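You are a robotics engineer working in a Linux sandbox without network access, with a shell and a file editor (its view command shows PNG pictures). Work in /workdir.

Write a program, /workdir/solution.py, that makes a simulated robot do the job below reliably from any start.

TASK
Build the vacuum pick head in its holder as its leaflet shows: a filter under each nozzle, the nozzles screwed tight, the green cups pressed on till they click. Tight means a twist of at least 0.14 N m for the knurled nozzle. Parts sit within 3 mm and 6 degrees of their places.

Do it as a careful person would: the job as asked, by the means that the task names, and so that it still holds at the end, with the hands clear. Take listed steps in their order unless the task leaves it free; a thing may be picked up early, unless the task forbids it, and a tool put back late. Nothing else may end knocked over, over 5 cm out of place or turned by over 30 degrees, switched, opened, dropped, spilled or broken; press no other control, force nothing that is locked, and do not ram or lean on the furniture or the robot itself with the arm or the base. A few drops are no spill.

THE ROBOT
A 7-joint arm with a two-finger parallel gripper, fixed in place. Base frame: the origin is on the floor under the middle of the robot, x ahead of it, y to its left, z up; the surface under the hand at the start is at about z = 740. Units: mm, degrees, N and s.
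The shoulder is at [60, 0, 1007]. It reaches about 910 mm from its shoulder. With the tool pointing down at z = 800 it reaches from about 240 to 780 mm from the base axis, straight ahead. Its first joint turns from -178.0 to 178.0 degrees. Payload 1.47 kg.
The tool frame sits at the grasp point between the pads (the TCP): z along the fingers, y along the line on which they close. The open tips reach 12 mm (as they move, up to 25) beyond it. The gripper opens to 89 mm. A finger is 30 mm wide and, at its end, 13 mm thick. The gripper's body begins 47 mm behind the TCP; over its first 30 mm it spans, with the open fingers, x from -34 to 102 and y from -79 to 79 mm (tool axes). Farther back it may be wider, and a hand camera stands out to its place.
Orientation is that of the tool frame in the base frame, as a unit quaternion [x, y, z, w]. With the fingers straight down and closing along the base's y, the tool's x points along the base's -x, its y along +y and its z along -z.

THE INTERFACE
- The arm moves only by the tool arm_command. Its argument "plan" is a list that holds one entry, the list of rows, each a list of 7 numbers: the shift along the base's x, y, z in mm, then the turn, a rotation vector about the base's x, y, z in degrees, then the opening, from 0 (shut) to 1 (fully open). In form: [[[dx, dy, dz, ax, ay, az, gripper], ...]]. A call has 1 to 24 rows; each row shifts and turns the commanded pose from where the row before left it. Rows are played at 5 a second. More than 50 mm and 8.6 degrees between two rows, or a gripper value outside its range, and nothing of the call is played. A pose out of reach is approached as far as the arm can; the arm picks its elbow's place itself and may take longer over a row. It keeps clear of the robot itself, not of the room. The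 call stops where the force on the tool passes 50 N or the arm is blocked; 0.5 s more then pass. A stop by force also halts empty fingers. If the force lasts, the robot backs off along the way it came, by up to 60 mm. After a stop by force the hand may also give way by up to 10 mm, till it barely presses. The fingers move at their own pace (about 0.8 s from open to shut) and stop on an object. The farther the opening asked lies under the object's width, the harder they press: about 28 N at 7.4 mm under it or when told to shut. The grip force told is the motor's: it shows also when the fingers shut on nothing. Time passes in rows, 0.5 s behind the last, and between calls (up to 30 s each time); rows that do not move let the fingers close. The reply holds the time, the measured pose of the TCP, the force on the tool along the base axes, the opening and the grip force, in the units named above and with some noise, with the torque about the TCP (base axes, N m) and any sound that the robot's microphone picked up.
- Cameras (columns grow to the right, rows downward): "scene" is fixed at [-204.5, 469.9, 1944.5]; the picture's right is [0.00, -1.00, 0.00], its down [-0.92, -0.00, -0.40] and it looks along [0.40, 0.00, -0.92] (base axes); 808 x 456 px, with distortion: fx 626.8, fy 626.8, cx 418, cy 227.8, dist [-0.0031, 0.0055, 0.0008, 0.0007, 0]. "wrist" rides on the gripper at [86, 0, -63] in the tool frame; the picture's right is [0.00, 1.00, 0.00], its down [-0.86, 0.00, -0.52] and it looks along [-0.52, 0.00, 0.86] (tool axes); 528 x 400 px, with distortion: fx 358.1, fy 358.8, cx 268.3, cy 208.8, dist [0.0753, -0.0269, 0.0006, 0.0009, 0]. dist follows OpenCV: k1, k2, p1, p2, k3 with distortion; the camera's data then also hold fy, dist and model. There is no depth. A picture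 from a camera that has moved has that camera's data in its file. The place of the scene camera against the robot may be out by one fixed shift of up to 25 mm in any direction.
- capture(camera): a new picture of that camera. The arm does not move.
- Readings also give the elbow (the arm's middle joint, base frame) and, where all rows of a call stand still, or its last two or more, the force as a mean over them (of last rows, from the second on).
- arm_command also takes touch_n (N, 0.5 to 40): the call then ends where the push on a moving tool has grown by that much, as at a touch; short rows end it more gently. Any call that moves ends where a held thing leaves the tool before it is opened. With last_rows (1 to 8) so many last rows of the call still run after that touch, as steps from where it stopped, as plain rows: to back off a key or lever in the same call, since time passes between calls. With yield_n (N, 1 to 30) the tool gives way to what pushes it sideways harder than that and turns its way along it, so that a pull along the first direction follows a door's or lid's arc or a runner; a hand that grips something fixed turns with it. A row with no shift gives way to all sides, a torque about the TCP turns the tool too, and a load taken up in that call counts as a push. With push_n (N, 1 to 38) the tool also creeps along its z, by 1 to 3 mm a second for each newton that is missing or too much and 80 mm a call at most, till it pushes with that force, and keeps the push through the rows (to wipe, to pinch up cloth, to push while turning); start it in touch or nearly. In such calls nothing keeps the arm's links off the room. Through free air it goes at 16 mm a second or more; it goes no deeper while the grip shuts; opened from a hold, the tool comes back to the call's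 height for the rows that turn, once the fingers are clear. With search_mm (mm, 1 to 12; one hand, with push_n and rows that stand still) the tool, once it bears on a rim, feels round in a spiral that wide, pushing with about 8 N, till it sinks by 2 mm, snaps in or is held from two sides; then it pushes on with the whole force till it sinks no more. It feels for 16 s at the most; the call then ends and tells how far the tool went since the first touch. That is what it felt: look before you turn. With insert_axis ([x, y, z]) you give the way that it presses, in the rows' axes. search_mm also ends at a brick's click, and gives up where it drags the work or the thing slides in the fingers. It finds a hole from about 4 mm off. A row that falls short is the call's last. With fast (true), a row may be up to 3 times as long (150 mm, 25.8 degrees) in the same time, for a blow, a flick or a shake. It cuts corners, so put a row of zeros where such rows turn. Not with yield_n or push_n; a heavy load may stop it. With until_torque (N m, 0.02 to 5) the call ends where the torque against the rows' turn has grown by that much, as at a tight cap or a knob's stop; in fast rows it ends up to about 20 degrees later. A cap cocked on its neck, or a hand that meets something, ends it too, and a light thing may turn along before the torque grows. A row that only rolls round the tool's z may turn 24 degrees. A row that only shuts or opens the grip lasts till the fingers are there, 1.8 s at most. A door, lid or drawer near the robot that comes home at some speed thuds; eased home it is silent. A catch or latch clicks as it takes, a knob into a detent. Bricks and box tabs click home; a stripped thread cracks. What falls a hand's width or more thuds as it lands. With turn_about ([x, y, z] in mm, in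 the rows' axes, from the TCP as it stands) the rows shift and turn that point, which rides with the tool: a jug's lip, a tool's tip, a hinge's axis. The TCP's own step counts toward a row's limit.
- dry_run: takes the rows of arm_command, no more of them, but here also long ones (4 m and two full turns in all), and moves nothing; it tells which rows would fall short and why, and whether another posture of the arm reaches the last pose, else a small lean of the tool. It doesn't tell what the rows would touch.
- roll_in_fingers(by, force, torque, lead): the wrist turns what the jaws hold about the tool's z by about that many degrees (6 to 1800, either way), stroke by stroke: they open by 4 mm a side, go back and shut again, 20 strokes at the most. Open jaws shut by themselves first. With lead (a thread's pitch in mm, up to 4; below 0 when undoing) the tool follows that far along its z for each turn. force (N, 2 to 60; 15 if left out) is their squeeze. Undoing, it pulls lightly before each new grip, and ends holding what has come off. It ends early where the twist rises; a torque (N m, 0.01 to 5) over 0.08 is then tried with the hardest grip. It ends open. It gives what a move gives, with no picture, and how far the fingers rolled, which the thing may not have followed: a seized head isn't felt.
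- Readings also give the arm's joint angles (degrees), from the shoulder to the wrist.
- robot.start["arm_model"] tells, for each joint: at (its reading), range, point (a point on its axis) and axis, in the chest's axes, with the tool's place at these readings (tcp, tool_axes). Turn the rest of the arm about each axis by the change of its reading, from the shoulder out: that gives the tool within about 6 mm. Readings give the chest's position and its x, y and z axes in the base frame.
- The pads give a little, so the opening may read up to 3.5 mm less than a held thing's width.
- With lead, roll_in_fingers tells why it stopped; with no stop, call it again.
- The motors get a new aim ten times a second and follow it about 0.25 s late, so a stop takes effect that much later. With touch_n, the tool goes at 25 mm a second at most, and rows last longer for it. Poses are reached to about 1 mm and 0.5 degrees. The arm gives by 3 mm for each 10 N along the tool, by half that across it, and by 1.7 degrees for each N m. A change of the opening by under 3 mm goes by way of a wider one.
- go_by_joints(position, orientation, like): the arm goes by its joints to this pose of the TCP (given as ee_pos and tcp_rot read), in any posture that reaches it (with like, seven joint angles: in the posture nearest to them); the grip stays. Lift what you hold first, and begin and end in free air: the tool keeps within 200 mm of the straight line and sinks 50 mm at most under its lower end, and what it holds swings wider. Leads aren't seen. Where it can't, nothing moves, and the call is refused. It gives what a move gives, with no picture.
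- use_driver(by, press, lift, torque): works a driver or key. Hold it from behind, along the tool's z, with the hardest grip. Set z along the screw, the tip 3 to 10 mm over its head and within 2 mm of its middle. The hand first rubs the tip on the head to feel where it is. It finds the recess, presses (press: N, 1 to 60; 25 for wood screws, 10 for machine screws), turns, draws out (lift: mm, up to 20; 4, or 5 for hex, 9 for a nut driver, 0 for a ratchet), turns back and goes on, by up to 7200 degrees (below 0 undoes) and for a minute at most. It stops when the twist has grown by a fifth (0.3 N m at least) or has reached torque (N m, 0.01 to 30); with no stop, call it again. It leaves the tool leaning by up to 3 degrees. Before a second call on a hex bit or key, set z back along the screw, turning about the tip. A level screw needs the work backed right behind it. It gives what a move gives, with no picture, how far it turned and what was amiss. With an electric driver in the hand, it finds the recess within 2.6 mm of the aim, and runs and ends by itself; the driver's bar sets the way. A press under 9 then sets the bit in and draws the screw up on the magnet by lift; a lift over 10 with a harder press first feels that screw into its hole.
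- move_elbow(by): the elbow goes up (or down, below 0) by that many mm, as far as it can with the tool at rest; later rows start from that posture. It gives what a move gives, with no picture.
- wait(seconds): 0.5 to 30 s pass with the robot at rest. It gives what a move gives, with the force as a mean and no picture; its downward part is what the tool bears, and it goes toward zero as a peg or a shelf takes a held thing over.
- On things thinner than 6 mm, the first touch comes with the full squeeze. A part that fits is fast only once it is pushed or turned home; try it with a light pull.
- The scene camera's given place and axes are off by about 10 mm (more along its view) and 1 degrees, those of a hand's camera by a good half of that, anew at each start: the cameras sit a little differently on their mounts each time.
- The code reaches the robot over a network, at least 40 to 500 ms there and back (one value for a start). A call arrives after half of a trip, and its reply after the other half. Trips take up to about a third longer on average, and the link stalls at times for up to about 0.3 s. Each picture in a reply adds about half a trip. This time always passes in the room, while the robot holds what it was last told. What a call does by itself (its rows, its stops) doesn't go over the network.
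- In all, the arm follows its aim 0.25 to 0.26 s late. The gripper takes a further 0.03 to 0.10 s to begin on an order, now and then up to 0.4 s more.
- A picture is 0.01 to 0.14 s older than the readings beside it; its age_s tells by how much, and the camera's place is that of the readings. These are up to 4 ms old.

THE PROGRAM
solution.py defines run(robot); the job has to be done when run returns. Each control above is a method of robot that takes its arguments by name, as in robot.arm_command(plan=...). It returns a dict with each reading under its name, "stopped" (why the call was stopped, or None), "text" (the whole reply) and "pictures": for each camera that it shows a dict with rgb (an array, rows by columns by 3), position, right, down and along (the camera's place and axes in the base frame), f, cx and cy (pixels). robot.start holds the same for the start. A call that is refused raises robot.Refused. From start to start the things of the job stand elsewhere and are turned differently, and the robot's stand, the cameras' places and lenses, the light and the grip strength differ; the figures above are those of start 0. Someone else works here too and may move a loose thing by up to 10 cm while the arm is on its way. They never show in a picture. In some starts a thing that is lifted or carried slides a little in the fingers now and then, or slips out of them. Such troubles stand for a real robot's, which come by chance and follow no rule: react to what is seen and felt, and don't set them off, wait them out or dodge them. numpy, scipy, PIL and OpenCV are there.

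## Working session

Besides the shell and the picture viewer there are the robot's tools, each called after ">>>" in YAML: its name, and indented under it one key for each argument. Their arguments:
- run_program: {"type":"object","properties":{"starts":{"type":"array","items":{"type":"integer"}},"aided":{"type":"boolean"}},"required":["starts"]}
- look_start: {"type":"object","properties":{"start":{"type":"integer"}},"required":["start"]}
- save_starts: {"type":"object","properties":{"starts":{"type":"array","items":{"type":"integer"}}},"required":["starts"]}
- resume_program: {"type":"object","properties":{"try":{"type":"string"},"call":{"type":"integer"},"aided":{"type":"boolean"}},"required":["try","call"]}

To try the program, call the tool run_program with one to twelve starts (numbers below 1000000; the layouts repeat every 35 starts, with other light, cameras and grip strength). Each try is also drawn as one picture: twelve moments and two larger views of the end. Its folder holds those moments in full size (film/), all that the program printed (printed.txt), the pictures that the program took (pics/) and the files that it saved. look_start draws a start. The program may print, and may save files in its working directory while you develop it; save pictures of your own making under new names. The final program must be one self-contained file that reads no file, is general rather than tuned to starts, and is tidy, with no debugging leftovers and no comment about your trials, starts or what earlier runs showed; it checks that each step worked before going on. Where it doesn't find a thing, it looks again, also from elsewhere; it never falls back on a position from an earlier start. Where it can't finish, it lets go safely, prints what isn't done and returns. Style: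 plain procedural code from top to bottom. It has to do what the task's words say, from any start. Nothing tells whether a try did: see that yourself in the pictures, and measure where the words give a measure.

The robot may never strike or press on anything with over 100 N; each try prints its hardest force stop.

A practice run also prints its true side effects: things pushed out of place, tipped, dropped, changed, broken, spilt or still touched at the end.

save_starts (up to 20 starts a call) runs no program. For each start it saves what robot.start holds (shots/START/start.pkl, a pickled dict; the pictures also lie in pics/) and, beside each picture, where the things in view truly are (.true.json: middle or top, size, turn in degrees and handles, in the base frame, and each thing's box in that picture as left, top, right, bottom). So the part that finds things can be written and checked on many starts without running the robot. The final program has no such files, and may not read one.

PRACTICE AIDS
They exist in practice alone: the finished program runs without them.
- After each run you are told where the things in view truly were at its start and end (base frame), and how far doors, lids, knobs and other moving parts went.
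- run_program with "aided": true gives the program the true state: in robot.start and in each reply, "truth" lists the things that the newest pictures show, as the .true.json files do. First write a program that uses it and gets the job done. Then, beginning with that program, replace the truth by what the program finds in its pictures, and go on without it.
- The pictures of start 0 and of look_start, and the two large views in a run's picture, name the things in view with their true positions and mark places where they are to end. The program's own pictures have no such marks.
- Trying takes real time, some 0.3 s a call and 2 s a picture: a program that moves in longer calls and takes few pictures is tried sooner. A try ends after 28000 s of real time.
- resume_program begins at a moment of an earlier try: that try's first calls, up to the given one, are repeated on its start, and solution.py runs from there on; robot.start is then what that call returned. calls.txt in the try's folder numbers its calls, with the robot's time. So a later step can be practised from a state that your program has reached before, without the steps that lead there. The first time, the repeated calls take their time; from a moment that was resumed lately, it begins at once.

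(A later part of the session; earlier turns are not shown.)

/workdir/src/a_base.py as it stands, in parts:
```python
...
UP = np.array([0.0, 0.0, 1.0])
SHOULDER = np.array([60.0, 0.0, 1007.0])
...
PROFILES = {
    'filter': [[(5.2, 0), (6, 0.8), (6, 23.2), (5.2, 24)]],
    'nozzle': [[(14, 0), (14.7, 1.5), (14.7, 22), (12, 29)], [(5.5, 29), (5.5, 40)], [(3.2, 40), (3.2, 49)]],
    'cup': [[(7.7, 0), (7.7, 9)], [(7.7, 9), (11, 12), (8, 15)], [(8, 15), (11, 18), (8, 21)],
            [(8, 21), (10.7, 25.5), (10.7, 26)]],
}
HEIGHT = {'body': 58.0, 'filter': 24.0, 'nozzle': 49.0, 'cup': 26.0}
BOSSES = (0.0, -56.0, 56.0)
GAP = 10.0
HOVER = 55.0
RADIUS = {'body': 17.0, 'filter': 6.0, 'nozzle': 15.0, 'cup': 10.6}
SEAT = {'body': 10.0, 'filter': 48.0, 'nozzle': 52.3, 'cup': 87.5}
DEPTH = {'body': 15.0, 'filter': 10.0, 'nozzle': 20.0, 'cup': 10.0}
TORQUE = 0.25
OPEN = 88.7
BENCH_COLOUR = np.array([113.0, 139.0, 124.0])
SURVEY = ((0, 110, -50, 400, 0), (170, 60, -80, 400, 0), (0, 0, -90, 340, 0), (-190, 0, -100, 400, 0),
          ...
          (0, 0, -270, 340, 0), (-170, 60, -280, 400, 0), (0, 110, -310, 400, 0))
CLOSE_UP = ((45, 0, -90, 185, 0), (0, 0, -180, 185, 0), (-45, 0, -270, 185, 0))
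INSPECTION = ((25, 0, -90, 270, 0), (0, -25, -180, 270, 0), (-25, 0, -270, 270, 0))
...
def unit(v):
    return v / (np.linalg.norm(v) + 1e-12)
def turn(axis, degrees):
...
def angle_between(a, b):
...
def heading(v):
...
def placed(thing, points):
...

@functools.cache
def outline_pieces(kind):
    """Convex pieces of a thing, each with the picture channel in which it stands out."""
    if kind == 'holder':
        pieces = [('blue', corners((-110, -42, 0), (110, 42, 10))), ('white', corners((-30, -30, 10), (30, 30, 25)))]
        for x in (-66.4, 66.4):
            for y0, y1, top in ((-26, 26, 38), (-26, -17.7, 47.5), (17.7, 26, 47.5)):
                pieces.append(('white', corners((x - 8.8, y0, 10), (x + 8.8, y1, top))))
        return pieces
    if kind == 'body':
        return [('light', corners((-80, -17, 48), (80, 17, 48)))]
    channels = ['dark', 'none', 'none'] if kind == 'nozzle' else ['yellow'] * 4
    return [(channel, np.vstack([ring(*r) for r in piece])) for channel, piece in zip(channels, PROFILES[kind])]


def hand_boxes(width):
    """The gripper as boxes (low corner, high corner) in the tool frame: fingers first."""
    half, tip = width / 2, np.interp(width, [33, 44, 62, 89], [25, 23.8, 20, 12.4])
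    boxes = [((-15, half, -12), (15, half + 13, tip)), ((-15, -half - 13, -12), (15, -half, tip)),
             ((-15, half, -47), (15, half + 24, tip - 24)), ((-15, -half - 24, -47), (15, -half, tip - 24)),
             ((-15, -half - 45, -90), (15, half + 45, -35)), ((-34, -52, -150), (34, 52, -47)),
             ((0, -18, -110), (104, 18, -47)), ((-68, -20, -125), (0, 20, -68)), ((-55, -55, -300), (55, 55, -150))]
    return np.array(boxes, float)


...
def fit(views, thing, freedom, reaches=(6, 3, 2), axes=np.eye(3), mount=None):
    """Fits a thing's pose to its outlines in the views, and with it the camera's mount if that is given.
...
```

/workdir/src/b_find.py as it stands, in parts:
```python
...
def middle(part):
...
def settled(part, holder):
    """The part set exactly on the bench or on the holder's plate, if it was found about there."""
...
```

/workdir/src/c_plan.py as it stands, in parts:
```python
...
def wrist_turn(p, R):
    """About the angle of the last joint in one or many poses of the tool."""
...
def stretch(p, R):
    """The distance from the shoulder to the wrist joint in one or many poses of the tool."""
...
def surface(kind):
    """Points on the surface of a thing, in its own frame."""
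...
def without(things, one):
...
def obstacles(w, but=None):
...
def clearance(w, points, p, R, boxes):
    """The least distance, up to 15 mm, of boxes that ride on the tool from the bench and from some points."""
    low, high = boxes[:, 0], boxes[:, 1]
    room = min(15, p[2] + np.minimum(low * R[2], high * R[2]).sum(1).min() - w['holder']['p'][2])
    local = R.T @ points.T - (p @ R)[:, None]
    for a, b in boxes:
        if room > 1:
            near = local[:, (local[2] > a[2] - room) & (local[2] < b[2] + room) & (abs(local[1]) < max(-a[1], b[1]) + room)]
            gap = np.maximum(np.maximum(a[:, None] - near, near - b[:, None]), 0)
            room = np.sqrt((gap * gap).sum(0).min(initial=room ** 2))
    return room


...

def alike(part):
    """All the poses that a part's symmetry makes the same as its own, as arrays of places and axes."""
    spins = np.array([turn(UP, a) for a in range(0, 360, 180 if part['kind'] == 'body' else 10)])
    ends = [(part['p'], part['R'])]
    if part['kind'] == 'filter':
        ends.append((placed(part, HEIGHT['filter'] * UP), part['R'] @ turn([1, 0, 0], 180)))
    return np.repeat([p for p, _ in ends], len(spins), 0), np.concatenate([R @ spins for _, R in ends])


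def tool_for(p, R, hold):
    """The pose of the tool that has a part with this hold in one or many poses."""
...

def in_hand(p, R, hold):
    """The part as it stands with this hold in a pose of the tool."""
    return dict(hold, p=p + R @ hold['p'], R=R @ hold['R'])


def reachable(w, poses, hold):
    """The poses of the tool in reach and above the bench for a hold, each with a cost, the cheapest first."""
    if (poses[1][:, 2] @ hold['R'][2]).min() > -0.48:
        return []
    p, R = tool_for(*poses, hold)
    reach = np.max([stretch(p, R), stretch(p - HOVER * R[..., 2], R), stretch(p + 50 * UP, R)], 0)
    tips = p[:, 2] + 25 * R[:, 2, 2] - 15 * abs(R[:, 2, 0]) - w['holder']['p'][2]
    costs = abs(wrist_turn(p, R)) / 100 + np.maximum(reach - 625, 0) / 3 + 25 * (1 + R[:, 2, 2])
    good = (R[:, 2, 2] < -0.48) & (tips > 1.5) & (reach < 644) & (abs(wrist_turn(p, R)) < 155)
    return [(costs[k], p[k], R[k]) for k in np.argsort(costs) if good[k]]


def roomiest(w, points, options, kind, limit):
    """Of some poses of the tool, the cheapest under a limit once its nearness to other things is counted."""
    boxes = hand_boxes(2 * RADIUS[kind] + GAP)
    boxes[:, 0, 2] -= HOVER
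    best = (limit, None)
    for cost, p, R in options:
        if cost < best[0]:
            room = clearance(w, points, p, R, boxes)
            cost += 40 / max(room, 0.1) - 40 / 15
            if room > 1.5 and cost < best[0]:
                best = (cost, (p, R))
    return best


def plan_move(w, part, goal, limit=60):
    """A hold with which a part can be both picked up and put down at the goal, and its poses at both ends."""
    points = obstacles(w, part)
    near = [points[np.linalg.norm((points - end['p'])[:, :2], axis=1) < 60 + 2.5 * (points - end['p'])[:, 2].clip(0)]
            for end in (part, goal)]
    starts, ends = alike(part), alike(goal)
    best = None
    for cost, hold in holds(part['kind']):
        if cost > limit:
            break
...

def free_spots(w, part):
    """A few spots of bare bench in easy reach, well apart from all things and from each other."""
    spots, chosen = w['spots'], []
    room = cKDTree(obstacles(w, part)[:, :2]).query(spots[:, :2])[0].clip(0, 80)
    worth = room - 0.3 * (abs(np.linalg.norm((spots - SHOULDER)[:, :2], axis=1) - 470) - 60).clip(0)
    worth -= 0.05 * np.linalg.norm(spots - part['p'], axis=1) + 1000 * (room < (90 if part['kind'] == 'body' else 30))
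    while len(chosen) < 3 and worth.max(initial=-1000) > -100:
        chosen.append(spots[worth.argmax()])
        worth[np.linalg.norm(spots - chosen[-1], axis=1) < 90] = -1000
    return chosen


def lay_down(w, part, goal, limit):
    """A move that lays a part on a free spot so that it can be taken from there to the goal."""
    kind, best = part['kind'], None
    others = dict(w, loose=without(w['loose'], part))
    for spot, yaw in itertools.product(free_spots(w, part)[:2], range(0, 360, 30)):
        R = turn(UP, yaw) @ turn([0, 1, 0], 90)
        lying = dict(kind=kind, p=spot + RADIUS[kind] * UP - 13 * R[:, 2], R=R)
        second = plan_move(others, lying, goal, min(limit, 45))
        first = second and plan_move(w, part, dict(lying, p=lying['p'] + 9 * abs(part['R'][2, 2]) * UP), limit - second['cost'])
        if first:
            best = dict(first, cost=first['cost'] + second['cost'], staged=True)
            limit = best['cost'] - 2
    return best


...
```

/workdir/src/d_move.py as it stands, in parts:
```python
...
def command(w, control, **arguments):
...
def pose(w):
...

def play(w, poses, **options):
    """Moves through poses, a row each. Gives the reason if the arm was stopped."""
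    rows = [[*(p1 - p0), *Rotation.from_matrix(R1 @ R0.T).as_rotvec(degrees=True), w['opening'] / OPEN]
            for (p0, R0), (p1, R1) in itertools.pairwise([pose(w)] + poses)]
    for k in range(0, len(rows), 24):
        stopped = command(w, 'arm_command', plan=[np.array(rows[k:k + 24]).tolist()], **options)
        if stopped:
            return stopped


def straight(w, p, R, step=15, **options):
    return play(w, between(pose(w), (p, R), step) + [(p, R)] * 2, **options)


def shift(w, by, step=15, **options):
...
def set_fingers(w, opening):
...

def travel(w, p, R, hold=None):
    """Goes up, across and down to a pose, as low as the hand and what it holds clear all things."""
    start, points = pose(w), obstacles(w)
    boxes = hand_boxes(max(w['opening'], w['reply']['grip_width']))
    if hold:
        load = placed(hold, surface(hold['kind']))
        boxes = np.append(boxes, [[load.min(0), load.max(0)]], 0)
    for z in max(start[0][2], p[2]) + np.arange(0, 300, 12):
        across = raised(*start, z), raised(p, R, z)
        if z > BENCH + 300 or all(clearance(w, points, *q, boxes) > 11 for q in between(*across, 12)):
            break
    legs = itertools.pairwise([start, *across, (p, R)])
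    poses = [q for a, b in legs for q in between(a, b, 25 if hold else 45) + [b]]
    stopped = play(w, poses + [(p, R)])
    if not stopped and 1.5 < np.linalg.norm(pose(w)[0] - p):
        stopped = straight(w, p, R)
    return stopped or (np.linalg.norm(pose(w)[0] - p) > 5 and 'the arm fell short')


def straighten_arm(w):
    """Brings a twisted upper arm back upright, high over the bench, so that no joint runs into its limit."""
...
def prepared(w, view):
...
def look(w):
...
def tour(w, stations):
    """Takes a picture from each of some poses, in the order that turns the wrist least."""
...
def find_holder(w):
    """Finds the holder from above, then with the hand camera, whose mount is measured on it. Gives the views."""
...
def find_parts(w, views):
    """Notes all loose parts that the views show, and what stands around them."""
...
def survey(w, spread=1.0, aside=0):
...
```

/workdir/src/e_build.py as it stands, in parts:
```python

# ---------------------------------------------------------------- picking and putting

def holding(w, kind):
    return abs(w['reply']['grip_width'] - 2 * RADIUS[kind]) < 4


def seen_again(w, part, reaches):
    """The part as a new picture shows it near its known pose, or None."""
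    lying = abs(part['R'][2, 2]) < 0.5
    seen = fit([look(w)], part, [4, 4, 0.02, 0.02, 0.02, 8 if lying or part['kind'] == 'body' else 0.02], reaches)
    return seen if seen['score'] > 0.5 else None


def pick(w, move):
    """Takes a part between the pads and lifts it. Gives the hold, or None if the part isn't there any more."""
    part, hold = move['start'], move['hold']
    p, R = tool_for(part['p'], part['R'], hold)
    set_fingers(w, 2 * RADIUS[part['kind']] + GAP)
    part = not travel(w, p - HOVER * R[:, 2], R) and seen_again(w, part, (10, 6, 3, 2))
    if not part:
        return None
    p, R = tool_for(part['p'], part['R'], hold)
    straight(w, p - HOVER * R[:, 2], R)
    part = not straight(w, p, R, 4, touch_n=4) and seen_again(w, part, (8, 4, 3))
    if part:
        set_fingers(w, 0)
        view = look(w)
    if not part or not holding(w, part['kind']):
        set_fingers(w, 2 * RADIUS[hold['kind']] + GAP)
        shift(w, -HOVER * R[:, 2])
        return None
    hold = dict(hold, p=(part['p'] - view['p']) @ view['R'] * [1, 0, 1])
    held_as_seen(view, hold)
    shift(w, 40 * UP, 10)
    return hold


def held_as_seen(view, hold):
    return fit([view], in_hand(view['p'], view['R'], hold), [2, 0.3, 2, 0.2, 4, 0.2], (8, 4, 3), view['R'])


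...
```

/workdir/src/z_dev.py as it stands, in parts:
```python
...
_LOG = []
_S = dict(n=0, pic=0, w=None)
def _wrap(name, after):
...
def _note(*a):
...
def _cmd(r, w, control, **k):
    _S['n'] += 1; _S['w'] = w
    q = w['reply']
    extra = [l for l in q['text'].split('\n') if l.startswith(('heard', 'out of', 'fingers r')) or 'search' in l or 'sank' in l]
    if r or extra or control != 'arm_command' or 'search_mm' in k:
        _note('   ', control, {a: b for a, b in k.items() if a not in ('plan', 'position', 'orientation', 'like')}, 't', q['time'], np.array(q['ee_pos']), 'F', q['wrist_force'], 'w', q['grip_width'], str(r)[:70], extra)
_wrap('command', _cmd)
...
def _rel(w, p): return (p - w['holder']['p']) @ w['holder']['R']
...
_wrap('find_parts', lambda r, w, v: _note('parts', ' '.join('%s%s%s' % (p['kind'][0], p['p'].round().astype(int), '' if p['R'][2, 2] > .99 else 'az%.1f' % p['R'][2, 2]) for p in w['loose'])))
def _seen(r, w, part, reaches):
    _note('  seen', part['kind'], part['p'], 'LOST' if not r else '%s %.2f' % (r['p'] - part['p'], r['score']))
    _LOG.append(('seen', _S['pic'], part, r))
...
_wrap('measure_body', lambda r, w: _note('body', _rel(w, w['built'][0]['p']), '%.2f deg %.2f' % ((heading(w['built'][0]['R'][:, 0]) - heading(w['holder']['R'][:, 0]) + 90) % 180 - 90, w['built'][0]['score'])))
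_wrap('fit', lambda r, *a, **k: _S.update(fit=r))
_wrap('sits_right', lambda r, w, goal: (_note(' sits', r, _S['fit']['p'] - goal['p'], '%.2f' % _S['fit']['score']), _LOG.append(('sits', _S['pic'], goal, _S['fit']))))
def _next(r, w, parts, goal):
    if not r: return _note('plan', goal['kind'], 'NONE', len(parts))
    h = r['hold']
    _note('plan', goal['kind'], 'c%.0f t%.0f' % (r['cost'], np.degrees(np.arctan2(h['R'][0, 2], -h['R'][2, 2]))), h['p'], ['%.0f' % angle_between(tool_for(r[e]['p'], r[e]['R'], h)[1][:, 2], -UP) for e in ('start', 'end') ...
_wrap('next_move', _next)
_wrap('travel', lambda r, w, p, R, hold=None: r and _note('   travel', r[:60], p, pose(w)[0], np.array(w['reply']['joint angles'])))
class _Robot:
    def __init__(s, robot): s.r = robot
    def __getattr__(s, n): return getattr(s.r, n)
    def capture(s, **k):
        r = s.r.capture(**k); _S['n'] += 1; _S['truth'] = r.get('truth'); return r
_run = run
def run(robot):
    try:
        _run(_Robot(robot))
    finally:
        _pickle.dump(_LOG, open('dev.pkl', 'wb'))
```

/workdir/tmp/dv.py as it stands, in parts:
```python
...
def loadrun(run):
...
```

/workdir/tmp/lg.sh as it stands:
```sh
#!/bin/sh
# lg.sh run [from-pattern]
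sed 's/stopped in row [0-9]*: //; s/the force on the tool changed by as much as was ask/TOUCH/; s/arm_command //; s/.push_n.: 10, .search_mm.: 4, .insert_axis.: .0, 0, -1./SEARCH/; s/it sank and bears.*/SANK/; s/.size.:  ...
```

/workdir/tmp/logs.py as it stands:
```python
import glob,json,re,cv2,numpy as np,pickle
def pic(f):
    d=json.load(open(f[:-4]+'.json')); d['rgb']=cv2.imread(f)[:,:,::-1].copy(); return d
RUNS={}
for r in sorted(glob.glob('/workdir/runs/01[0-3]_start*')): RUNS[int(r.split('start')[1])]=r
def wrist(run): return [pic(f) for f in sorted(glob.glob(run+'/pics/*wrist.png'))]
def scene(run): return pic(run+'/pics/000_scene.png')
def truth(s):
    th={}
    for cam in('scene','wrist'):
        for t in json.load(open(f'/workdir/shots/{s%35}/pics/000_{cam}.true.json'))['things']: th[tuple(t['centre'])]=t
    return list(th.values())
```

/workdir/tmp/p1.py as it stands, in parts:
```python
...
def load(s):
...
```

```bash
cd /workdir; for s in 10 24 31 0 11 5 14 9 16 33; do echo -n "$s: "; tmp/lg.sh 016_start$s | grep -E "ROLL|screw" | sed -E 's/.*(None|TIGHT).*rolled: ([0-9]+).*/\2\1/; s/.*screw.*/|/; s/None//' | tr '\n' ' '; echo; done; for k in filter nozzle cup; do echo $k; grep -h -A4 "put $k" runs/016_*/dev.txt | grep sits | sed 's/.*sits//; s/True//; s/  */ /g' | tr '\n' ';'; echo; done; grep -h "\] body" runs/016_*/dev.txt | cut -d' ' -f4- | sed 's/  */ /g'| tr '\n' ';'; echo; grep -h "put .*False\|put body" runs/016_*/dev.txt| sed 's/  */ /g' | tr '\n' ';'; grep -c search_mm runs/016_*/dev.txt | tr '\n' ' '
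cd tmp; cat > q5.py <<'E'
from dv import *
import os
PROFILES['nozzle'][0]=[(14,0),(14.6,1.5),(14.6,23),(12.9,29)]
out={k:[] for k in HEIGHT}
for run in sorted(os.listdir('/workdir/runs')):
  if not run.startswith('016'): continue
  w,L,view=loadrun(run); H=[e for e in L if e[0]=='held']
  for a,b in zip(H,H[1:]):
    if b[1]!=a[1]+1: continue
    v=view(b[1]); x=in_hand(v['p'],v['R'],b[2]); r=fit([v],x,[.05,.2,4,.02,.1,.02],(14,8,4,3),x['R'])
    out[x['kind']].append('%.1f/%d'%(((r['p']-x['p'])@x['R'])[2],r['score']*100))
for k,v in out.items(): print(k,' '.join(v))
E
python3 q5.py
```

```text
10: 1060 11TIGHT | 1020 48TIGHT | 1060 11TIGHT | 
24: 1058TIGHT | 1071TIGHT | 1087TIGHT | 
31: 1080 11TIGHT | 1051TIGHT | 1071TIGHT | 
0: 1041TIGHT | 1067TIGHT | 1080TIGHT | 
11: 1070 2TIGHT | 1048TIGHT | 
5: 1090 2TIGHT | 1079TIGHT | 
14: 1048TIGHT | 1020 63TIGHT | 1050 27TIGHT | 
9: 1070 11TIGHT | 1057TIGHT | 1085TIGHT | 
16: 1045TIGHT | 1028TIGHT | 1070 2TIGHT | 
33: 1038TIGHT | 1062TIGHT | 1081TIGHT | 
filter
 [-0.4 0.1 -0.6] 0.51; [-0.6 0.1 -0.6] 0.58; [-0.5 0.2 0.2] 0.60; [-0. 0.1 -0.6] 0.49; [-0.3 0.5 -0.9] 0.51; [-0.3 0.4 0.8] 0.52; [ 0.4 -0.2 -0.6] 0.52; [ 0.5 -0.4 1.2] 0.60; [ 0.6 -0.6 -0.6] 0.63; [-1.1 0.3 -1.6] 0.51; [-0.6 0.2 -1.6] 0.54; [ 0.3 -0.2 0.3] 0.53; [-0.1 0.2 -0.3] 0.49; [-0.6 0.5 -0.9] 0.50; [-0.3 0.5 -0. ] 0.59; [-0. -0. -0.7] 0.50; [ 0.3 -0.2 -0.4] 0.59; [ 0.9 -0.8 1.2] 0.53; [ 0.9 -0.5 0.6] 0.50; [-0.2 -0.2 0.3] 0.67; [ 0.6 -0.4 0.7] 0.54; [-0.9 0.3 -0.5] 0.60; [-0.1 0.1 -0.3] 0.50; [ 0.5 -0.2 -0.9] 0.59; [-0.2 0.1 -0.4] 0.51; [ 0.4 -0.4 0.6] 0.55; [ 0.2 -0.2 0.9] 0.62; False [-0.8 -0. 3.2] 0.82; [ 0.4 -0.4 0.3] 0.53; [ 0.1 -0.1 -0.5] 0.59; [ 0.2 -0.3 -0.8] 0.61; [ 0.9 -0.7 0.8] 0.49; [ 0.1 -0.2 -0.6] 0.62; [ 0.3 -1. 0.7] 0.84;
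nozzle
 [-0.3 -0.4 1.2] 0.79; [ 0.1 -0.3 1. ] 0.67; False [ 0.7 -0.6 3.2] 0.84; [ 0.5 -0.2 1.3] 0.86; [ 0.7 -0.1 1.7] 0.83; [ 0.6 -0.5 1.6] 0.88; [-0.6 0.8 0.8] 0.81; False [0.5 0.3 2.5] 0.73; [-0.3 -0.4 1.1] 0.70; False [-0.2 1.1 3.6] 0.81; [-1.4 0.5 1.4] 0.85; [ 0.5 -0. -0.9] 0.72; [-0.1 -0.1 0.1] 0.70; [0.3 0.4 1.6] 0.90; [ 0.4 -0.2 1.2] 0.76; [0.8 0.5 2.3] 0.77; [ 0.3 -0.4 1.8] 0.81; [0.4 0.2 1.2] 0.82; [0.6 0.1 0.7] 0.77; [ 0. -0.8 1.6] 0.78; [ 0.5 -0.4 0.5] 0.74; [-0.2 -0.3 0.5] 0.76; [ 0.3 -0.3 0.4] 0.81; [0.3 0.2 1.8] 0.79; [ 0.2 -0. 0.2] 0.64; [0. 0.5 1.2] 0.82; False [ 0.5 -0. 2.9] 0.67; [-0.3 -0.5 1. ] 0.74;
cup
 [-0.3 -0.4 1.7] 0.91; [-0.1 -0.5 1. ] 0.94; [-0.4 -0.5 0.6] 0.96; [-0.4 -0. 1.3] 0.93; [-0.4 0.3 0.6] 0.97; [-0.6 -0.2 0.6] 0.96; [-0.8 0.2 0.7] 0.98; [-0.1 0. 1.2] 0.97; [ 0.1 -0.7 1.1] 0.91; [ 0.1 -0.3 0.1] 0.95; [1.8 0.7 2.5] 0.93; [-0.6 0.1 1.3] 0.93; [-0.4 -0.3 0.6] 0.92; [ 0.5 -0.1 2. ] 0.98; [ 0. -0.5 0.2] 0.98; [ 0.4 -0.1 -0.3] 0.85; [0.2 0. 0.9] 0.95; [-0.1 -0.5 0.9] 0.92; [ 0.6 -0.5 1.3] 0.95; [ 0.1 -0.1 -0.9] 0.89; [ 0.1 -0.6 1.2] 0.91; [ 0.1 -0.5 1.8] 0.94; False [ 0.3 -0.1 2.8] 0.96;
[0.1 0.2 9.8] 0.15 deg 0.83;[-0.2 0.7 9.3] 0.19 deg 0.80;[0.6 0.3 9.1] 0.00 deg 0.65;[-0.3 0.6 9.2] 0.23 deg 0.60;[-0.3 0.4 10.3] 0.17 deg 0.84;[-0.5 0.3 10.2] -0.03 deg 0.77;[-0.3 0.1 9.8] 0.19 deg 0.66;[-0.1 0.4 9.9] -0.01 deg 0.88;[ 0.6 0.1 10. ] 0.13 deg 0.84;[ 0.6 0. 10.5] -0.07 deg 0.89;[ 0.7 0.4 10.1] -0.24 deg 0.82;[-0.5 0.1 9.3] 0.23 deg 0.65;[-0.4 0.8 9.5] 0.30 deg 0.58;[-0.5 0.1 10.2] -0.10 deg 0.89;[-0.5 0.2 10.5] 0.32 deg 0.86;[-0.5 0.3 9.7] 0.29 deg 0.67;[0.1 0.6 9.9] 0.14 deg 0.66;[-0.5 0.7 10.1] 0.11 deg 0.69;[0.6 0.2 9.4] 0.37 deg 0.82;[0.5 0.4 9.1] 0.04 deg 0.66;[0.7 0.8 9.1] -0.17 deg 0.62;[0.3 0. 9.9] -0.15 deg 0.84;[ 0.3 0.1 10.2] -0.09 deg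 0.86;[-0.2 0.1 9.8] 0.01 deg 0.90;[-0.3 0.4 9.9] 0.47 deg 0.79;[-0.3 0.3 10.1] 0.20 deg 0.70;[-0.2 0.5 10. ] 0.22 deg 0.62;[ 0.4 0.9 10. ] -0.10 deg 0.84;[-0.3 0.4 9.8] -0.02 deg 0.78;[0.5 0.4 9.3] 0.09 deg 0.65;[0.7 1.1 9.4] 0.15 deg 0.63;[0.5 0.3 9.9] 0.06 deg 0.86;[0.4 0.5 9.9] 0.29 deg 0.87;[-0.5 0.8 10.2] 0.05 deg 0.89;[0.8 0.6 9.9] -0.35 deg 0.82;[0.6 0.7 9.6] -0.35 deg 0.65;[0.7 0.7 9.4] 0.28 deg 0.57;
[52 p18] put body True [-0.1 0. 0.2];[50 p18] put body True [-0.5 0.1 0. ];[57 p18] put body True [-0.4 0.6 0.3];[59 p18] put body True [ 1.7 -0.5 0.4];[52 p18] put body True [-0.2 -0.4 6. ];[51 p18] put body True [-0.2 0.4 0.4];[57 p18] put body True [ 0.3 -0.5 0.3];[97 p29] put filter False [-12.3 105.3 31.2];[53 p18] put body True [ 0.9 -0.1 0.1];[92 p29] put filter False [ -5.7 -15.1 30.3];[52 p18] put body True [-0.5 -0.1 -0. ];[51 p18] put body True [-0.3 0.1 0.3];[60 p18] put body True [-2. 1.5 -0. ];[49 p18] put body True [-0.3 1. 0.3];runs/016_start0/dev.txt:4 runs/016_start10/dev.txt:5 runs/016_start11/dev.txt:2 runs/016_start14/dev.txt:5 runs/016_start16/dev.txt:3 runs/016_start24/dev.txt:3 runs/016_start26/dev.txt:2 runs/016_start27/dev.txt:2 runs/016_start31/dev.txt:2 runs/016_start33/dev.txt:4 runs/016_start5/dev.txt:5 runs/016_start9/dev.txt:5 body -0.1/75 -1.4/66 -0.8/84 0.9/76 -4.1/72 3.1/80 0.1/69 1.7/82 1.8/79 3.0/70 0.6/50 1.0/87
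filter 0.0/100 0.0/100 -0.1/100 -0.0/96 0.4/100 0.0/100 -2.7/100 -0.1/100 0.0/89 -0.5/100 -0.2/100 0.1/100 0.7/100 0.0/98 -0.0/96 0.2/100 -0.1/100 -0.0/100 0.3/100 -2.4/100 -0.0/98 -0.1/100 0.0/100 -0.1/100 -0.2/100 -0.1/100 -0.0/100 -0.0/98 -0.2/100 0.1/100 -0.3/100 0.0/100 -0.4/100 0.2/100
nozzle -0.3/84 -0.5/91 -0.7/95 -0.6/92 -0.5/92 -0.3/90 -0.6/100 -0.3/95 -0.7/99 -0.0/99 -0.4/94 0.4/99 -4.3/95 -0.5/99 -0.5/98 -0.5/99 -0.4/100 -0.3/99 -0.2/100 -0.9/85 -0.6/100 -0.1/95 -0.4/99 -0.6/98 -0.4/100 -0.2/99 -0.5/85 -0.4/95
cup 0.1/86 0.1/94 0.2/98 1.0/92 0.6/98 0.6/100 -0.0/99 0.2/62 0.7/100 0.1/94 -0.4/89 1.2/100 0.2/97 -0.2/76 0.5/92 0.1/81 -0.1/97 0.4/93 0.3/100 -0.1/92 0.3/84 0.2/98 0.0/96
```

```bash
cd /workdir; cat > tmp/ed.py <<'E'
def sub(f,a,b):
    s=open(f).read(); assert s.count(a)==1,(f,a,s.count(a)); open(f,'w').write(s.replace(a,b))
def cut(f,a,b,new):
    s=open(f).read(); i=s.index(a); j=s.index(b,i+1) if b else len(s); open(f,'w').write(s[:i]+new+s[j:])
A,B,C,D,E,Z=['/workdir/src/%s.py'%n for n in('a_base','b_find','c_plan','d_move','e_build','z_dev')]
E
cd tmp; python3 - <<'E'
from ed import *
sub(A,"[(14, 0), (14.7, 1.5), (14.7, 22), (12, 29)]","[(14, 0), (14.6, 1.5), (14.6, 23), (12.9, 29)]")
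sub(A,"((0, -18, -110), (104, 18, -47)), ((-68, -20, -125), (0, 20, -68)), ((-55, -55, -300), (55, 55, -150))]","((0, -18, -110), (94, 18, -57)), ((0, -18, -110), (104, 18, -72)),\n             ((-68, -20, -125), (0, 20, -68)), ((-55, -55, -300), (55, 55, -150))]")
sub(A,"'nozzle': 52.3, 'cup': 87.5}","'nozzle': 52.5, 'cup': 88.2}")
sub(A,"DEPTH = {'body': 15.0,","DEPTH = {'body': 18.0,")
sub(C,"""    room = min(15, p[2] + np.minimum(low * R[2], high * R[2]).sum(1).min() - w['holder']['p'][2])
""","""    heights = p[2] + np.minimum(low * R[2], high * R[2]).sum(1) - w['holder']['p'][2]
    room = min(15, heights[:2].min() + 3, heights[2:].min())
""")
cut(C,"@functools.cache\ndef holds","def alike",'''@functools.cache
def holds(kind):
    """The ways for a part to sit between the pads: its pose in the tool frame, its width and a cost."""
    contact, wanted, least = {'filter': (np.arange(1, 24), 8, 5), 'nozzle': (np.arange(2, 23), 12, 8),
                              'cup': (np.array([12, 18, 25.5]), 13, 6), 'body': (np.arange(29, 48), 16, 10)}[kind]
    shifts = range(-28, 29, 7) if kind == 'body' else range(-15, 16, 3)
    tilts = range(-20, 21, 10) if kind == 'body' else range(-170, 171, 10)
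    found = []
    for tilt, x, z in itertools.product(tilts, shifts, range(9, 36, 2)):
        R = turn([0, 1, 0], 180 - tilt)
        p = np.array([x, 0, z]) - R[:, 2] * contact.mean()
        line = p + np.outer(contact, R[:, 2])
        on_pad = ((abs(line[:, 0]) < 14) | (kind == 'body')) & (line[:, 2] < 23.5)
        if on_pad.any() and np.ptp(contact[on_pad]) >= least:
            cost = 0.5 * abs(wanted - np.ptp(contact[on_pad])) + 0.3 * abs(line[on_pad, 0].mean())
            cost += 0.1 * min(abs(tilt), 30) + 4 * (tilt > 30) + 0.02 * abs(z - 17)
            found.append(dict(kind=kind, p=p, R=R, width=2 * RADIUS[kind], cost=cost))
    for x, z in itertools.product(range(-12, 13, 4), (17, 20) * (kind != 'body')):
        p = np.array([x, -HEIGHT[kind] / 2, z])
        found.append(dict(kind=kind, p=p, R=turn([1, 0, 0], -90), width=HEIGHT[kind], cost=15 + 0.5 * abs(x)))
    return sorted(found, key=lambda hold: hold['cost'])


''')
cut(C,"def in_hand","def free_spots",'''def in_hand(p, R, hold):
    """The part as it stands with this hold in a pose of the tool."""
    return dict(kind=hold['kind'], p=p + R @ hold['p'], R=R @ hold['R'])


def tip_height(w, p, R):
    return p[..., 2] + 25 * R[..., 2, 2] - 15 * abs(R[..., 2, 0]) - w['holder']['p'][2]


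def reachable(w, poses, hold):
    """The poses of the tool in reach and above the bench for a hold, each with a cost, the cheapest first."""
    if (poses[1][:, 2] @ hold['R'][2]).min() > -0.48:
        return []
    p, R = tool_for(*poses, hold)
    reach = np.max([stretch(p, R), stretch(p - HOVER * R[..., 2], R), stretch(p + HOVER * UP, R)], 0)
    outward = R[:, :2, 2] @ unit((p[0] - SHOULDER)[:2])
    costs = abs(wrist_turn(p, R)) / 100 + (reach - 625).clip(0) / 3 + 25 * (1 + R[:, 2, 2])
    costs += (420 - reach).clip(0) * np.hypot(*R[:, :2, 2].T) / 10 + 15 * (outward - 0.35).clip(0)
    good = (R[:, 2, 2] < -0.48) & (tip_height(w, p, R) > 0) & (reach < 644) & (abs(wrist_turn(p, R)) < 155)
    return [(costs[k], p[k], R[k]) for k in np.argsort(costs) if good[k]]


def roomiest(w, points, options, hold, limit):
    """Of some poses of the tool, the cheapest under a limit once its nearness to other things is counted."""
    boxes = hand_boxes(hold['width'] + GAP)
    boxes[:, 0, 2] -= HOVER
    best = (limit, None)
    for cost, p, R in options:
        if cost < best[0]:
            room = clearance(w, points, p, R, boxes)
            cost += 40 / max(room, 0.1) - 40 / 15
            if room > 1.5 and cost < best[0]:
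                best = (cost, (p, R))
    return best


def plan_move(w, part, goal, limit):
    """A hold with which a part can be both picked up and put down at the goal, and its poses at both ends."""
    points = obstacles(w, part)
    near = [points[np.linalg.norm((points - end['p'])[:, :2], axis=1) < 60 + 2.5 * (points - end['p'])[:, 2].clip(0)]
            for end in (part, goal)]
    starts, ends = alike(part), alike(goal)
    best = None
    for hold in holds(part['kind']):
        if hold['cost'] > limit:
            break
        picks = reachable(w, starts, hold)
        puts = picks and reachable(w, ends, hold)
        if not puts:
            continue
        pick_cost, pick_at = roomiest(w, near[0], picks, hold, limit - hold['cost'] - puts[0][0])
        put_cost, put_at = roomiest(w, near[1], puts if pick_at else [], hold, limit - hold['cost'] - pick_cost)
        if put_at:
            best = dict(cost=hold['cost'] + pick_cost + put_cost, part=part, hold=hold, goal=goal,
                        start=in_hand(*pick_at, hold), end=in_hand(*put_at, hold))
            limit = best['cost'] - 1
    return best


''')
sub(C,"axis=1) - 470) - 60).clip(0)","axis=1) - 500) - 50).clip(0)")
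cut(C,"def lay_down",None,'''def raise_move(w, part, goal, spots, limit):
    """The cheapest move that brings a part upright: to the goal, or to a free spot if it is too small for that."""
    if part['kind'] == 'cup' or part['R'][2, 2] > 0.9:
        return plan_move(w, part, goal, limit)
    best = None
    for spot in spots:
        best = plan_move(w, part, dict(goal, p=spot + 1.5 * UP), best['cost'] - 1 if best else limit) or best
    return best


def lay_move(w, part, goal, limit):
    """A move that lays a part on a free spot in such a way that it can be brought upright from there."""
    kind, spots, best = part['kind'], free_spots(w, part)[:2], None
    others = dict(w, loose=without(w['loose'], part))
    for spot, yaw in itertools.product(spots, range(0, 180 if kind == 'filter' else 360, 30)):
        R = turn(UP, yaw) @ turn([0, 1, 0], 90)
        lying = dict(kind=kind, p=spot + RADIUS[kind] * UP - 13 * R[:, 2], R=R)
        second = raise_move(others, lying, goal, [spot], min(limit, 55))
        above = dict(lying, p=lying['p'] + 9 * abs(part['R'][2, 2]) * UP)
        first = second and plan_move(w, part, above, limit - second['cost'])
        if first:
            best = dict(first, cost=first['cost'] + second['cost'])
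            limit = best['cost'] - 2
    return best


def next_move(w, parts, goal):
    """The cheapest move of any of these parts to the goal or, if all lie badly, to a better place on the way."""
    best = None
    for part in sorted(parts, key=lambda part: -part['R'][2, 2]):
        best = raise_move(w, part, goal, free_spots(w, part), best['cost'] - 1 if best else 70) or best
    if best and best['cost'] < 55 or goal['kind'] == 'body':
        return best
    for part in parts:
        best = lay_move(w, part, goal, best['cost'] if best else 120) or best
    return best
''')
cut(D,"def play","def straight",'''def play(w, poses, **options):
    """Moves through poses, a row each unless that is too far. Gives the reason if the arm was stopped."""
    rows = []
    for (p0, R0), (p1, R1) in itertools.pairwise([pose(w)] + poses):
        step = np.append(p1 - p0, Rotation.from_matrix(R1 @ R0.T).as_rotvec(degrees=True))
        count = int(max(np.linalg.norm(step[:3]) / 49, np.linalg.norm(step[3:]) / 8.5)) + 1
        rows += [np.append(step / count, w['opening'] / OPEN).tolist()] * count
    for k in range(0, len(rows), 24):
        stopped = command(w, 'arm_command', plan=[rows[k:k + 24]], **options)
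        if stopped:
            return stopped


''')
sub(D,"""    start, points = pose(w), obstacles(w)
""","""    raise_elbow(w)
    start, points = pose(w), obstacles(w)
""")
sub(D,"""    stopped = play(w, poses + [(p, R)])
""","""    stopped = play(w, poses + [(p, R)]) or raise_elbow(w)
""")
sub(D,"def travel(",'''def raise_elbow(w):
    if abs(w['reply']['joint angles'][2]) > 40:
        with contextlib.suppress(w['robot'].Refused):
            command(w, 'move_elbow', by=150)


def travel(''')
open(E,'w').write('''

# ---------------------------------------------------------------- picking and putting

def holding(w, hold):
    return abs(w['reply']['grip_width'] - hold['width']) < 4.5


def let_go(w, hold):
    """Opens the fingers a little and draws the hand back."""
    set_fingers(w, hold['width'] + GAP)
    shift(w, -HOVER * pose(w)[1][:, 2])


def seen_again(views, part, least):
    """The part as new pictures show it near its known pose, or None if the last of them doesn't."""
    spin = 8 if part['R'][2, 2] ** 2 < 0.5 or part['kind'] == 'body' else 0.02
    seen = fit(views[-1:], part, [4, 4, 0.02, 0.02, 0.02, spin], (12, 6, 3, 2))
    return fit(views, seen, [2, 2, 0.02, 0.02, 0.02, spin], (4, 2)) if seen['score'] > least else None


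def pick(w, part, hold):
    """Takes a part between the pads and lifts it. Gives the hold as measured, or None if the part isn't there."""
    p, R = tool_for(part['p'], part['R'], hold)
    set_fingers(w, hold['width'] + GAP)
    if travel(w, p - HOVER * R[:, 2], R):
        return None
    above = look(w)
    part = seen_again([above], part, 0.45)
    if not part:
        return None
    p, R = tool_for(part['p'], part['R'], hold)
    low = tip_height(w, p, R) < 2
    straight(w, p - HOVER * R[:, 2], R)
    blocked = straight(w, p + 3 * low * UP, R, 4, touch_n=4)
    if low and not blocked:
        shift(w, -7 * UP, 0.7, touch_n=2)
    part = not blocked and seen_again([above, look(w)], part, 0.25)
    if part and np.linalg.norm(tool_for(part['p'], part['R'], hold)[0] - p) < 3:
        set_fingers(w, 0)
    if w['opening'] or not holding(w, hold):
        let_go(w, hold)
        return None
    p, R = pose(w)
    x, _, z = (part['p'] - p) @ R
    shift(w, HOVER * UP, 10)
    return dict(hold, p=np.array([x, hold['p'][1], z]))


def after_slide(w, hold):
    """The hold as a new picture shows it, since a carried part may have slid along its axis or otherwise."""
    view = look(w)
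    part = in_hand(view['p'], view['R'], hold)
    seen = fit([view], part, [0.05, 0.2, 4, 0.02, 0.1, 0.02], (14, 8, 4, 3), part['R'])
    if seen['score'] < 0.55:
        seen = fit([view], part, [4, 0.2, 4, 0.02, 10, 0.02], (20, 14, 8, 4, 3), part['R'])
    elif np.linalg.norm(seen['p'] - part['p']) < 1:
        return hold
    if seen['score'] < 0.55:
        return hold
    return dict(hold, p=(seen['p'] - view['p']) @ view['R'], R=view['R'].T @ seen['R'])


def put_down(w, hold, end):
    """Sets the held part down on the bench. Tells whether it was still held there."""
    p, R = tool_for(end['p'], end['R'], hold)
    travel(w, p + 20 * UP, R, hold)
    if not holding(w, hold):
        return False
    shift(w, (p[2] - 4 - pose(w)[0][2]) * UP, 1.2, touch_n=2.5)
    part = in_hand(*pose(w), hold)
    let_go(w, hold)
    drop = placed(end, surface(end['kind']))[:, 2].min() - w['holder']['p'][2]
    w['loose'].append(dict(end, p=np.append(part['p'][:2], end['p'][2] - drop)))
    return True


def aim(w, p, R):
    """Goes to a pose, and again while it is missed by more than half a millimetre."""
    for _ in range(4):
        straight(w, p, R, 8)
        if np.linalg.norm((pose(w)[0] - p)[:2]) < 0.5:
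            break


def put_in(w, hold, end):
    """Lowers the held part into its seat, feeling for it if need be. Tells whether it got there."""
    kind = hold['kind']
    p, R = tool_for(end['p'], end['R'], hold)
    if travel(w, p + (DEPTH[kind] + 22) * UP, R, hold) or not holding(w, hold):
        return False
    if kind != 'body':
        hold = after_slide(w, hold)
        p, R = tool_for(end['p'], end['R'], hold)
    highest = p[2] + (7 if kind == 'body' else 3)
    aim(w, p + (DEPTH[kind] + 5) * UP, R)
    w['heard'] = ''
    shift(w, (p[2] - 2 - pose(w)[0][2]) * UP, 1.2, touch_n=12 if kind == 'cup' else 8)
    if pose(w)[0][2] > highest and 'snap' not in w['heard'] and holding(w, hold):
        play(w, [pose(w)] * 2, push_n=10, search_mm=4, insert_axis=[0, 0, -1])
    if kind == 'cup' and 'snap' not in w['heard'] and pose(w)[0][2] < highest:
        shift(w, -8 * UP, 1, touch_n=22)
    return holding(w, hold) and (pose(w)[0][2] < highest or kind == 'cup' and 'snap' in w['heard'])


# ---------------------------------------------------------------- building

def screw_tight(w, nozzle):
    """Turns a nozzle on its boss until the twist is reached. One that binds too early is undone again."""
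    hold = holds('nozzle')[0]
    _, grip_at = roomiest(w, obstacles(w), reachable(w, alike(nozzle), hold), hold, 100)
    if not grip_at or travel(w, grip_at[0] + HOVER * UP, grip_at[1]):
        return False
    tight, rolled = False, 0
    if not straight(w, *grip_at, 4, touch_n=4):
        for _ in range(4):
            tight = 'torque' in str(command(w, 'roll_in_fingers', by=1500, force=15, torque=TORQUE, lead=PITCH))
            rolled += abs(w['reply']['fingers rolled'])
            if tight:
                break
    if tight and rolled < 720:
        tight = False
        command(w, 'roll_in_fingers', by=-rolled - 180, force=30, lead=-PITCH)
    let_go(w, hold)
    return tight


def measure_body(w, body):
    views = [prepared(w, view) for view in tour(w, INSPECTION)]
    return views, fit(views, body, [2, 2, 5, 0.1, 0.1, 2], (9, 5, 3, 2))


def seen_at(views, goal):
    return fit(views, goal, [0.2, 0.2, 5, 0.02, 0.02, 0.02], (12, 6, 3, 2))


def sits_right(seen, goal):
    return seen['score'] > 0.35 and np.linalg.norm(seen['p'] - goal['p']) < 4


def finish_step(w, hold, goal):
    """Lets go of a part in its seat, tightens it if it is a nozzle and looks whether it sits right."""
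    let_go(w, hold)
    fast = goal['kind'] != 'nozzle' or screw_tight(w, goal)
    if goal['kind'] == 'nozzle' and fast:
        goal = dict(goal, p=goal['p'] - 3.7 * UP)
    if goal['kind'] == 'body':
        seen = measure_body(w, goal)[1]
    else:
        seen = seen_at([look(w)], goal)
        if not sits_right(seen, goal):
            seen = seen_at([prepared(w, view) for view in tour(w, INSPECTION)], goal)
    if fast and sits_right(seen, goal):
        w['built'].append(seen if goal['kind'] == 'body' else goal)
        return True
    if seen['score'] > 0.35:
        w['loose'].append(seen)
    else:
        survey(w)
    return False


def build_step(w, goal):
    """Brings one of the loose parts to its seat, trying again as things turn out. Tells whether it is there."""
    searches = list(SEARCHES)
    for _ in range(12):
        straighten_arm(w)
        move = next_move(w, [part for part in w['loose'] if part['kind'] == goal['kind']], goal)
        if not move and not searches:
            break
        hold = move and pick(w, move['start'], move['hold'])
        if not hold:
            survey(w, *(() if move else searches.pop()))
            continue
        w['loose'] = without(w['loose'], move['part'])
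        if move['goal'] is not goal:
            placed_down = put_down(w, hold, move['end'])
        elif put_in(w, hold, move['end']):
            if finish_step(w, hold, goal):
                return True
            continue
        else:
            placed_down = holding(w, hold) and set_aside(w, hold, move['end'])
        if not placed_down:
            survey(w)
    return False


def set_aside(w, hold, end):
    shift(w, (DEPTH[hold['kind']] + 22) * UP, 5)
    return put_down(w, hold, dict(end, p=free_spots(w, end)[0]))


def run(robot):
    w = dict(robot=robot, reply=robot.start, offset=np.zeros(3), opening=OPEN, heard='',
             fixtures=[], loose=[], built=[], clutter=np.zeros((0, 3)))
    find_parts(w, find_holder(w))
    if not build_step(w, dict(w['holder'], kind='body', p=placed(w['holder'], SEAT['body'] * UP))):
        print('Not done: body')
        return
    for kind in PROFILES:
        body = w['built'][0]
        for x in BOSSES:
            if not build_step(w, dict(body, kind=kind, p=placed(body, [x, 0, SEAT[kind]]))):
                print('Not done:', kind, x)
                return
        w['built'][0] = measure_body(w, body)[1]
''')
sub(A,"TORQUE = 0.25\n","TORQUE = 0.25\nPITCH = 1.5\n")
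sub(A,"CLOSE_UP = ","SEARCHES = ((0.4, 0), (1.5, -50))\nCLOSE_UP = ")
cut(Z,"def _seen","class _Robot",'''_wrap('fit', lambda r, *a, **k: _S.update(fit=r))
def _seen(r, views, part, least):
    _note('  seen', part['kind'], part['p'], 'LOST %.2f' % _S['fit']['score'] if not r else '%s %.2f' % (r['p'] - part['p'], r['score']))
    _LOG.append(('seen', _S['pic'], part, r))
_wrap('seen_again', _seen)
def _held(r, w, hold):
    _note('  held', hold['p'], 'same' if r is hold else 'SLID %s %.1f' % (r['p'] - hold['p'], angle_between(r['R'][:, 2], hold['R'][:, 2])), '%.2f' % _S['fit']['score'])
    _LOG.append(('held', _S['pic'], hold, _S['fit']))
_wrap('after_slide', _held)
_wrap('aim', lambda r, w, p, R: _note('  aim', pose(w)[0] - p, np.array(w['reply']['joint angles']).round().astype(int)))
_wrap('put_in', lambda r, w, hold, end: _note(' put', hold['kind'], r, in_hand(*pose(w), hold)['p'] - end['p']))
_wrap('put_down', lambda r, w, hold, end: _note(' down', hold['kind'], r, end['p'], np.array(w['reply']['joint angles']).round().astype(int)))
_wrap('pick', lambda r, w, part, hold: _note(' pick', r and r['p'] - hold['p'], w['reply']['grip_width'], np.array(w['reply']['joint angles']).round().astype(int)))
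_wrap('screw_tight', lambda r, w, n: _note(' screw', r))
_wrap('measure_body', lambda r, w, b: _note('body', _rel(w, r[1]['p']), '%.2f deg %.2f' % ((heading(r[1]['R'][:, 0]) - heading(w['holder']['R'][:, 0]) + 90) % 180 - 90, r[1]['score'])))
_wrap('seen_at', lambda r, v, goal: (_note(' sits', sits_right(r, goal), r['p'] - goal['p'], '%.2f' % r['score']), _LOG.append(('sits', _S['pic'], goal, r))))
def _next(r, w, parts, goal):
    if not r: return _note('plan', goal['kind'], 'NONE', len(parts))
    h = r['hold']
    _note('plan', goal['kind'], 'c%.0f t%.0f' % (r['cost'], np.degrees(np.arctan2(h['R'][0, 2], -h['R'][2, 2]))), h['p'], ['%.0f' % angle_between(tool_for(r[e]['p'], r[e]['R'], h)[1][:, 2], -UP) for e in ('start', 'end')], 'STAGE' * (r['goal'] is not goal))
_wrap('next_move', _next)
_wrap('travel', lambda r, w, p, R, hold=None: r and _note('   travel', r[:60], p, pose(w)[0], np.array(w['reply']['joint angles'])))
''')
sub(Z,"str(r)[:70], extra)","str(r)[:70], extra, np.array(q['joint angles']).round().astype(int) if control == 'move_elbow' else '')")
E
cat > p7.py <<'E'
from dv import *
import time
def world(s):
    h,parts,L,cl,spots=pickle.load(open(f'/workdir/tmp/w{s}.pkl','rb'))
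    return dict(holder=h,fixtures=[h,L],clutter=cl,spots=spots,loose=[settled(p,h) for p in parts],built=[])
def desc(w,m,goal):
    if not m: return 'NONE'
    hold=m['hold']; tilt=round(np.degrees(np.arctan2(hold['R'][0,2],-hold['R'][2,2])))
    T=[tool_for(m[e]['p'],m[e]['R'],hold) for e in('start','end')]
    return 'c%.0f'%m['cost']+(' END' if hold['p'][1] else '')+(' t%d l%.0f/%.0f tip%.1f/%.1f D%.0f/%.0f'%(tilt,*[angle_between(R[:,2],-UP) for p,R in T],*[tip_height(w,*q) for q in T],*[stretch(*q) for q in T]) if abs(tilt)>10 or m['cost']>14 else '')+(' S' if m['goal'] is not goal else '')
def solve(w,part,goal):
    out=''
    for _ in range(4):
        m=next_move(w,[part],goal); out+=' |'+goal['kind'][0]+' '+desc(w,m,goal)
        w['loose']=without(w['loose'],part)
        if not m or m['goal'] is goal: break
        e=m['end']; part=dict(e,p=e['p']-UP*(placed(e,surface(e['kind']))[:,2].min()-w['holder']['p'][2])); w['loose'].append(part)
    return out
def goal_of(w,kind,k):
    h=w['holder']; return dict(kind=kind,R=h['R'],p=placed(h,[BOSSES[k],0,10+(0 if kind=='body' else SEAT[kind])]))
if __name__=='__main__':
  mode=sys.argv[1]
  for s in map(int,sys.argv[2:]):
    w=world(s); h=w['holder']; out='%d'%s; t=time.time(); rng=np.random.default_rng(s)
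    for kind in HEIGHT:
        for k,part in enumerate(sorted([p for p in w['loose'] if p['kind']==kind],key=lambda p:-p['R'][2,2])):
            goal=goal_of(w,kind,k)
            if kind==mode and k==2:
                w['loose']=without(w['loose'],part); tree=cKDTree(obstacles(w)[:,:2])
                while 1:
                    R=turn(UP,rng.uniform(0,360))@turn([0,1,0],90)
                    part=dict(kind=kind,R=R,p=placed(h,[rng.uniform(-160,160),rng.uniform(-140,140),RADIUS[kind]]))
                    d=tree.query(placed(part,surface(kind))[:,:2])[0].min()
                    if d>2.5: break
                w['loose'].append(part); print(s,((middle(part)-h['p'])@h['R'])[:2].round(),'gap %.0f'%d,solve(w,part,goal),'%.0fs'%(time.time()-t),flush=True); break
            if mode=='all': out+=solve(w,part,goal)
            else: w['loose']=without(w['loose'],part)
            w['built'].append(goal)
        if kind==mode: break
    if mode=='all': print(out,'%.1fs'%(time.time()-t),flush=True)
E
export OMP_NUM_THREADS=1 OPENBLAS_NUM_THREADS=1; (python3 p7.py all 10 24 27 31 32 11 > o1.txt & python3 p7.py filter 0 1 2 3 4 5 6 7 8 9 10 11 12 13 14 15 > o2.txt; wait); sed 's/ |[bfnc] c[0-9]\+ |/ |/g; s/ |[bfnc] c[0-9]\+ |/ |/g' o1.txt; cat o2.txt
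```

```text
10 |f c6 |c c5 |c c66 t-130 l50/40 tip1.6/2.6 D575/437 S |c c30 t-60 l30/60 tip4.8/97.5 D462/583 29.0s
24 |f c6 |c c2 |c c64 t-130 l50/40 tip1.6/2.6 D463/431 S |c c28 t-40 l50/40 tip5.1/99.7 D426/570 24.1s
27 |f c6 |c c2 |c c51 t-60 l34/60 tip4.7/97.5 D348/580 3.4s
31 |f c6 |c c8 |c c64 t-130 l50/40 tip1.6/2.7 D440/463 S |c c29 t-40 l50/40 tip5.1/99.7 D476/580 24.5s
32 |f c7 |c c2 |c c68 t-130 l50/40 tip1.6/2.7 D614/550 S |c c30 t-60 l30/60 tip3.3/100.1 D452/561 23.2s
11 |f c8 |n c14 t20 l20/20 tip6.0/68.5 D640/483 |c c11 |c c7 10.3s
0 [ -73. -140.] gap 57  |f c53 t-90 l0/0 tip4.0/4.0 D394/374 S |f c39 t-40 l50/40 tip0.4/1.5 D402/548 S |f c6 19s
1 [ 136. -109.] gap 6  |f c52 t-90 l0/0 tip4.0/4.0 D438/436 S |f c39 t-40 l50/40 tip0.4/1.5 D573/583 S |f c6 18s
2 [-74.  96.] gap 42  |f c53 t-90 l0/0 tip4.0/4.0 D554/474 S |f c53 t-90 l0/0 tip4.0/4.0 D474/474 S |f c53 t-90 l0/0 tip4.0/4.0 D474/474 S |f c53 t-90 l0/0 tip4.0/4.0 D474/474 S 60s
3 [-81.  96.] gap 35  |f c61 t-100 l10/10 tip3.0/3.0 D635/441 S |f c39 t-40 l50/40 tip0.4/1.6 D580/584 S |f c6 20s
4 [ -1. 144.] gap 7  |f NONE 20s
5 [-157. -129.] gap 48  |f c39 t-40 l50/40 tip0.4/1.5 D532/584 S |f c6 3s
6 [144.  37.] gap 8  |f c54 t-90 l0/0 tip4.0/4.0 D524/419 S |f c39 t-40 l50/40 tip0.4/1.5 D425/590 S |f c6 17s
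7 [127.  65.] gap 16  |f c52 t-90 l0/0 tip4.0/4.0 D545/473 S |f c39 t-40 l50/40 tip0.4/1.5 D439/575 S |f c6 16s
8 [144. -47.] gap 9  |f c71 END t180 l0/0 tip1.0/1.0 D485/410 S |f c39 t-40 l50/40 tip0.4/1.6 D585/539 S |f c6 21s
9 [ 79. 109.] gap 10  |f c77 END t180 l10/0 tip0.5/1.0 D624/442 S |f c39 t-40 l50/40 tip0.4/1.6 D576/590 S |f c6 24s
10 [-83.  98.] gap 45  |f c52 t-90 l0/0 tip4.0/4.1 D548/443 S |f c42 t-40 l50/40 tip0.4/1.6 D376/590 S |f c6 17s
11 [ 17. -72.] gap 23  |f c53 t-90 l0/0 tip4.0/4.1 D485/413 S |f c39 t-40 l50/40 tip0.4/1.6 D496/522 S |f c6 18s
12 [134. -79.] gap 31  |f c53 t-90 l0/0 tip4.0/4.0 D519/394 S |f c39 t-40 l50/40 tip0.4/1.6 D523/524 S |f c6 17s
13 [126.  86.] gap 39  |f c39 t-40 l50/40 tip0.4/1.6 D609/521 S |f c6 3s
14 [  68. -127.] gap 61  |f c52 t-40 l50/40 tip0.4/1.5 D286/554 S |f c6 3s
15 [ 29. -89.] gap 25  |f c53 t-90 l0/0 tip4.0/4.0 D436/385 S |f c39 t-40 l50/40 tip0.4/1.6 D525/562 S |f c6 17s
```

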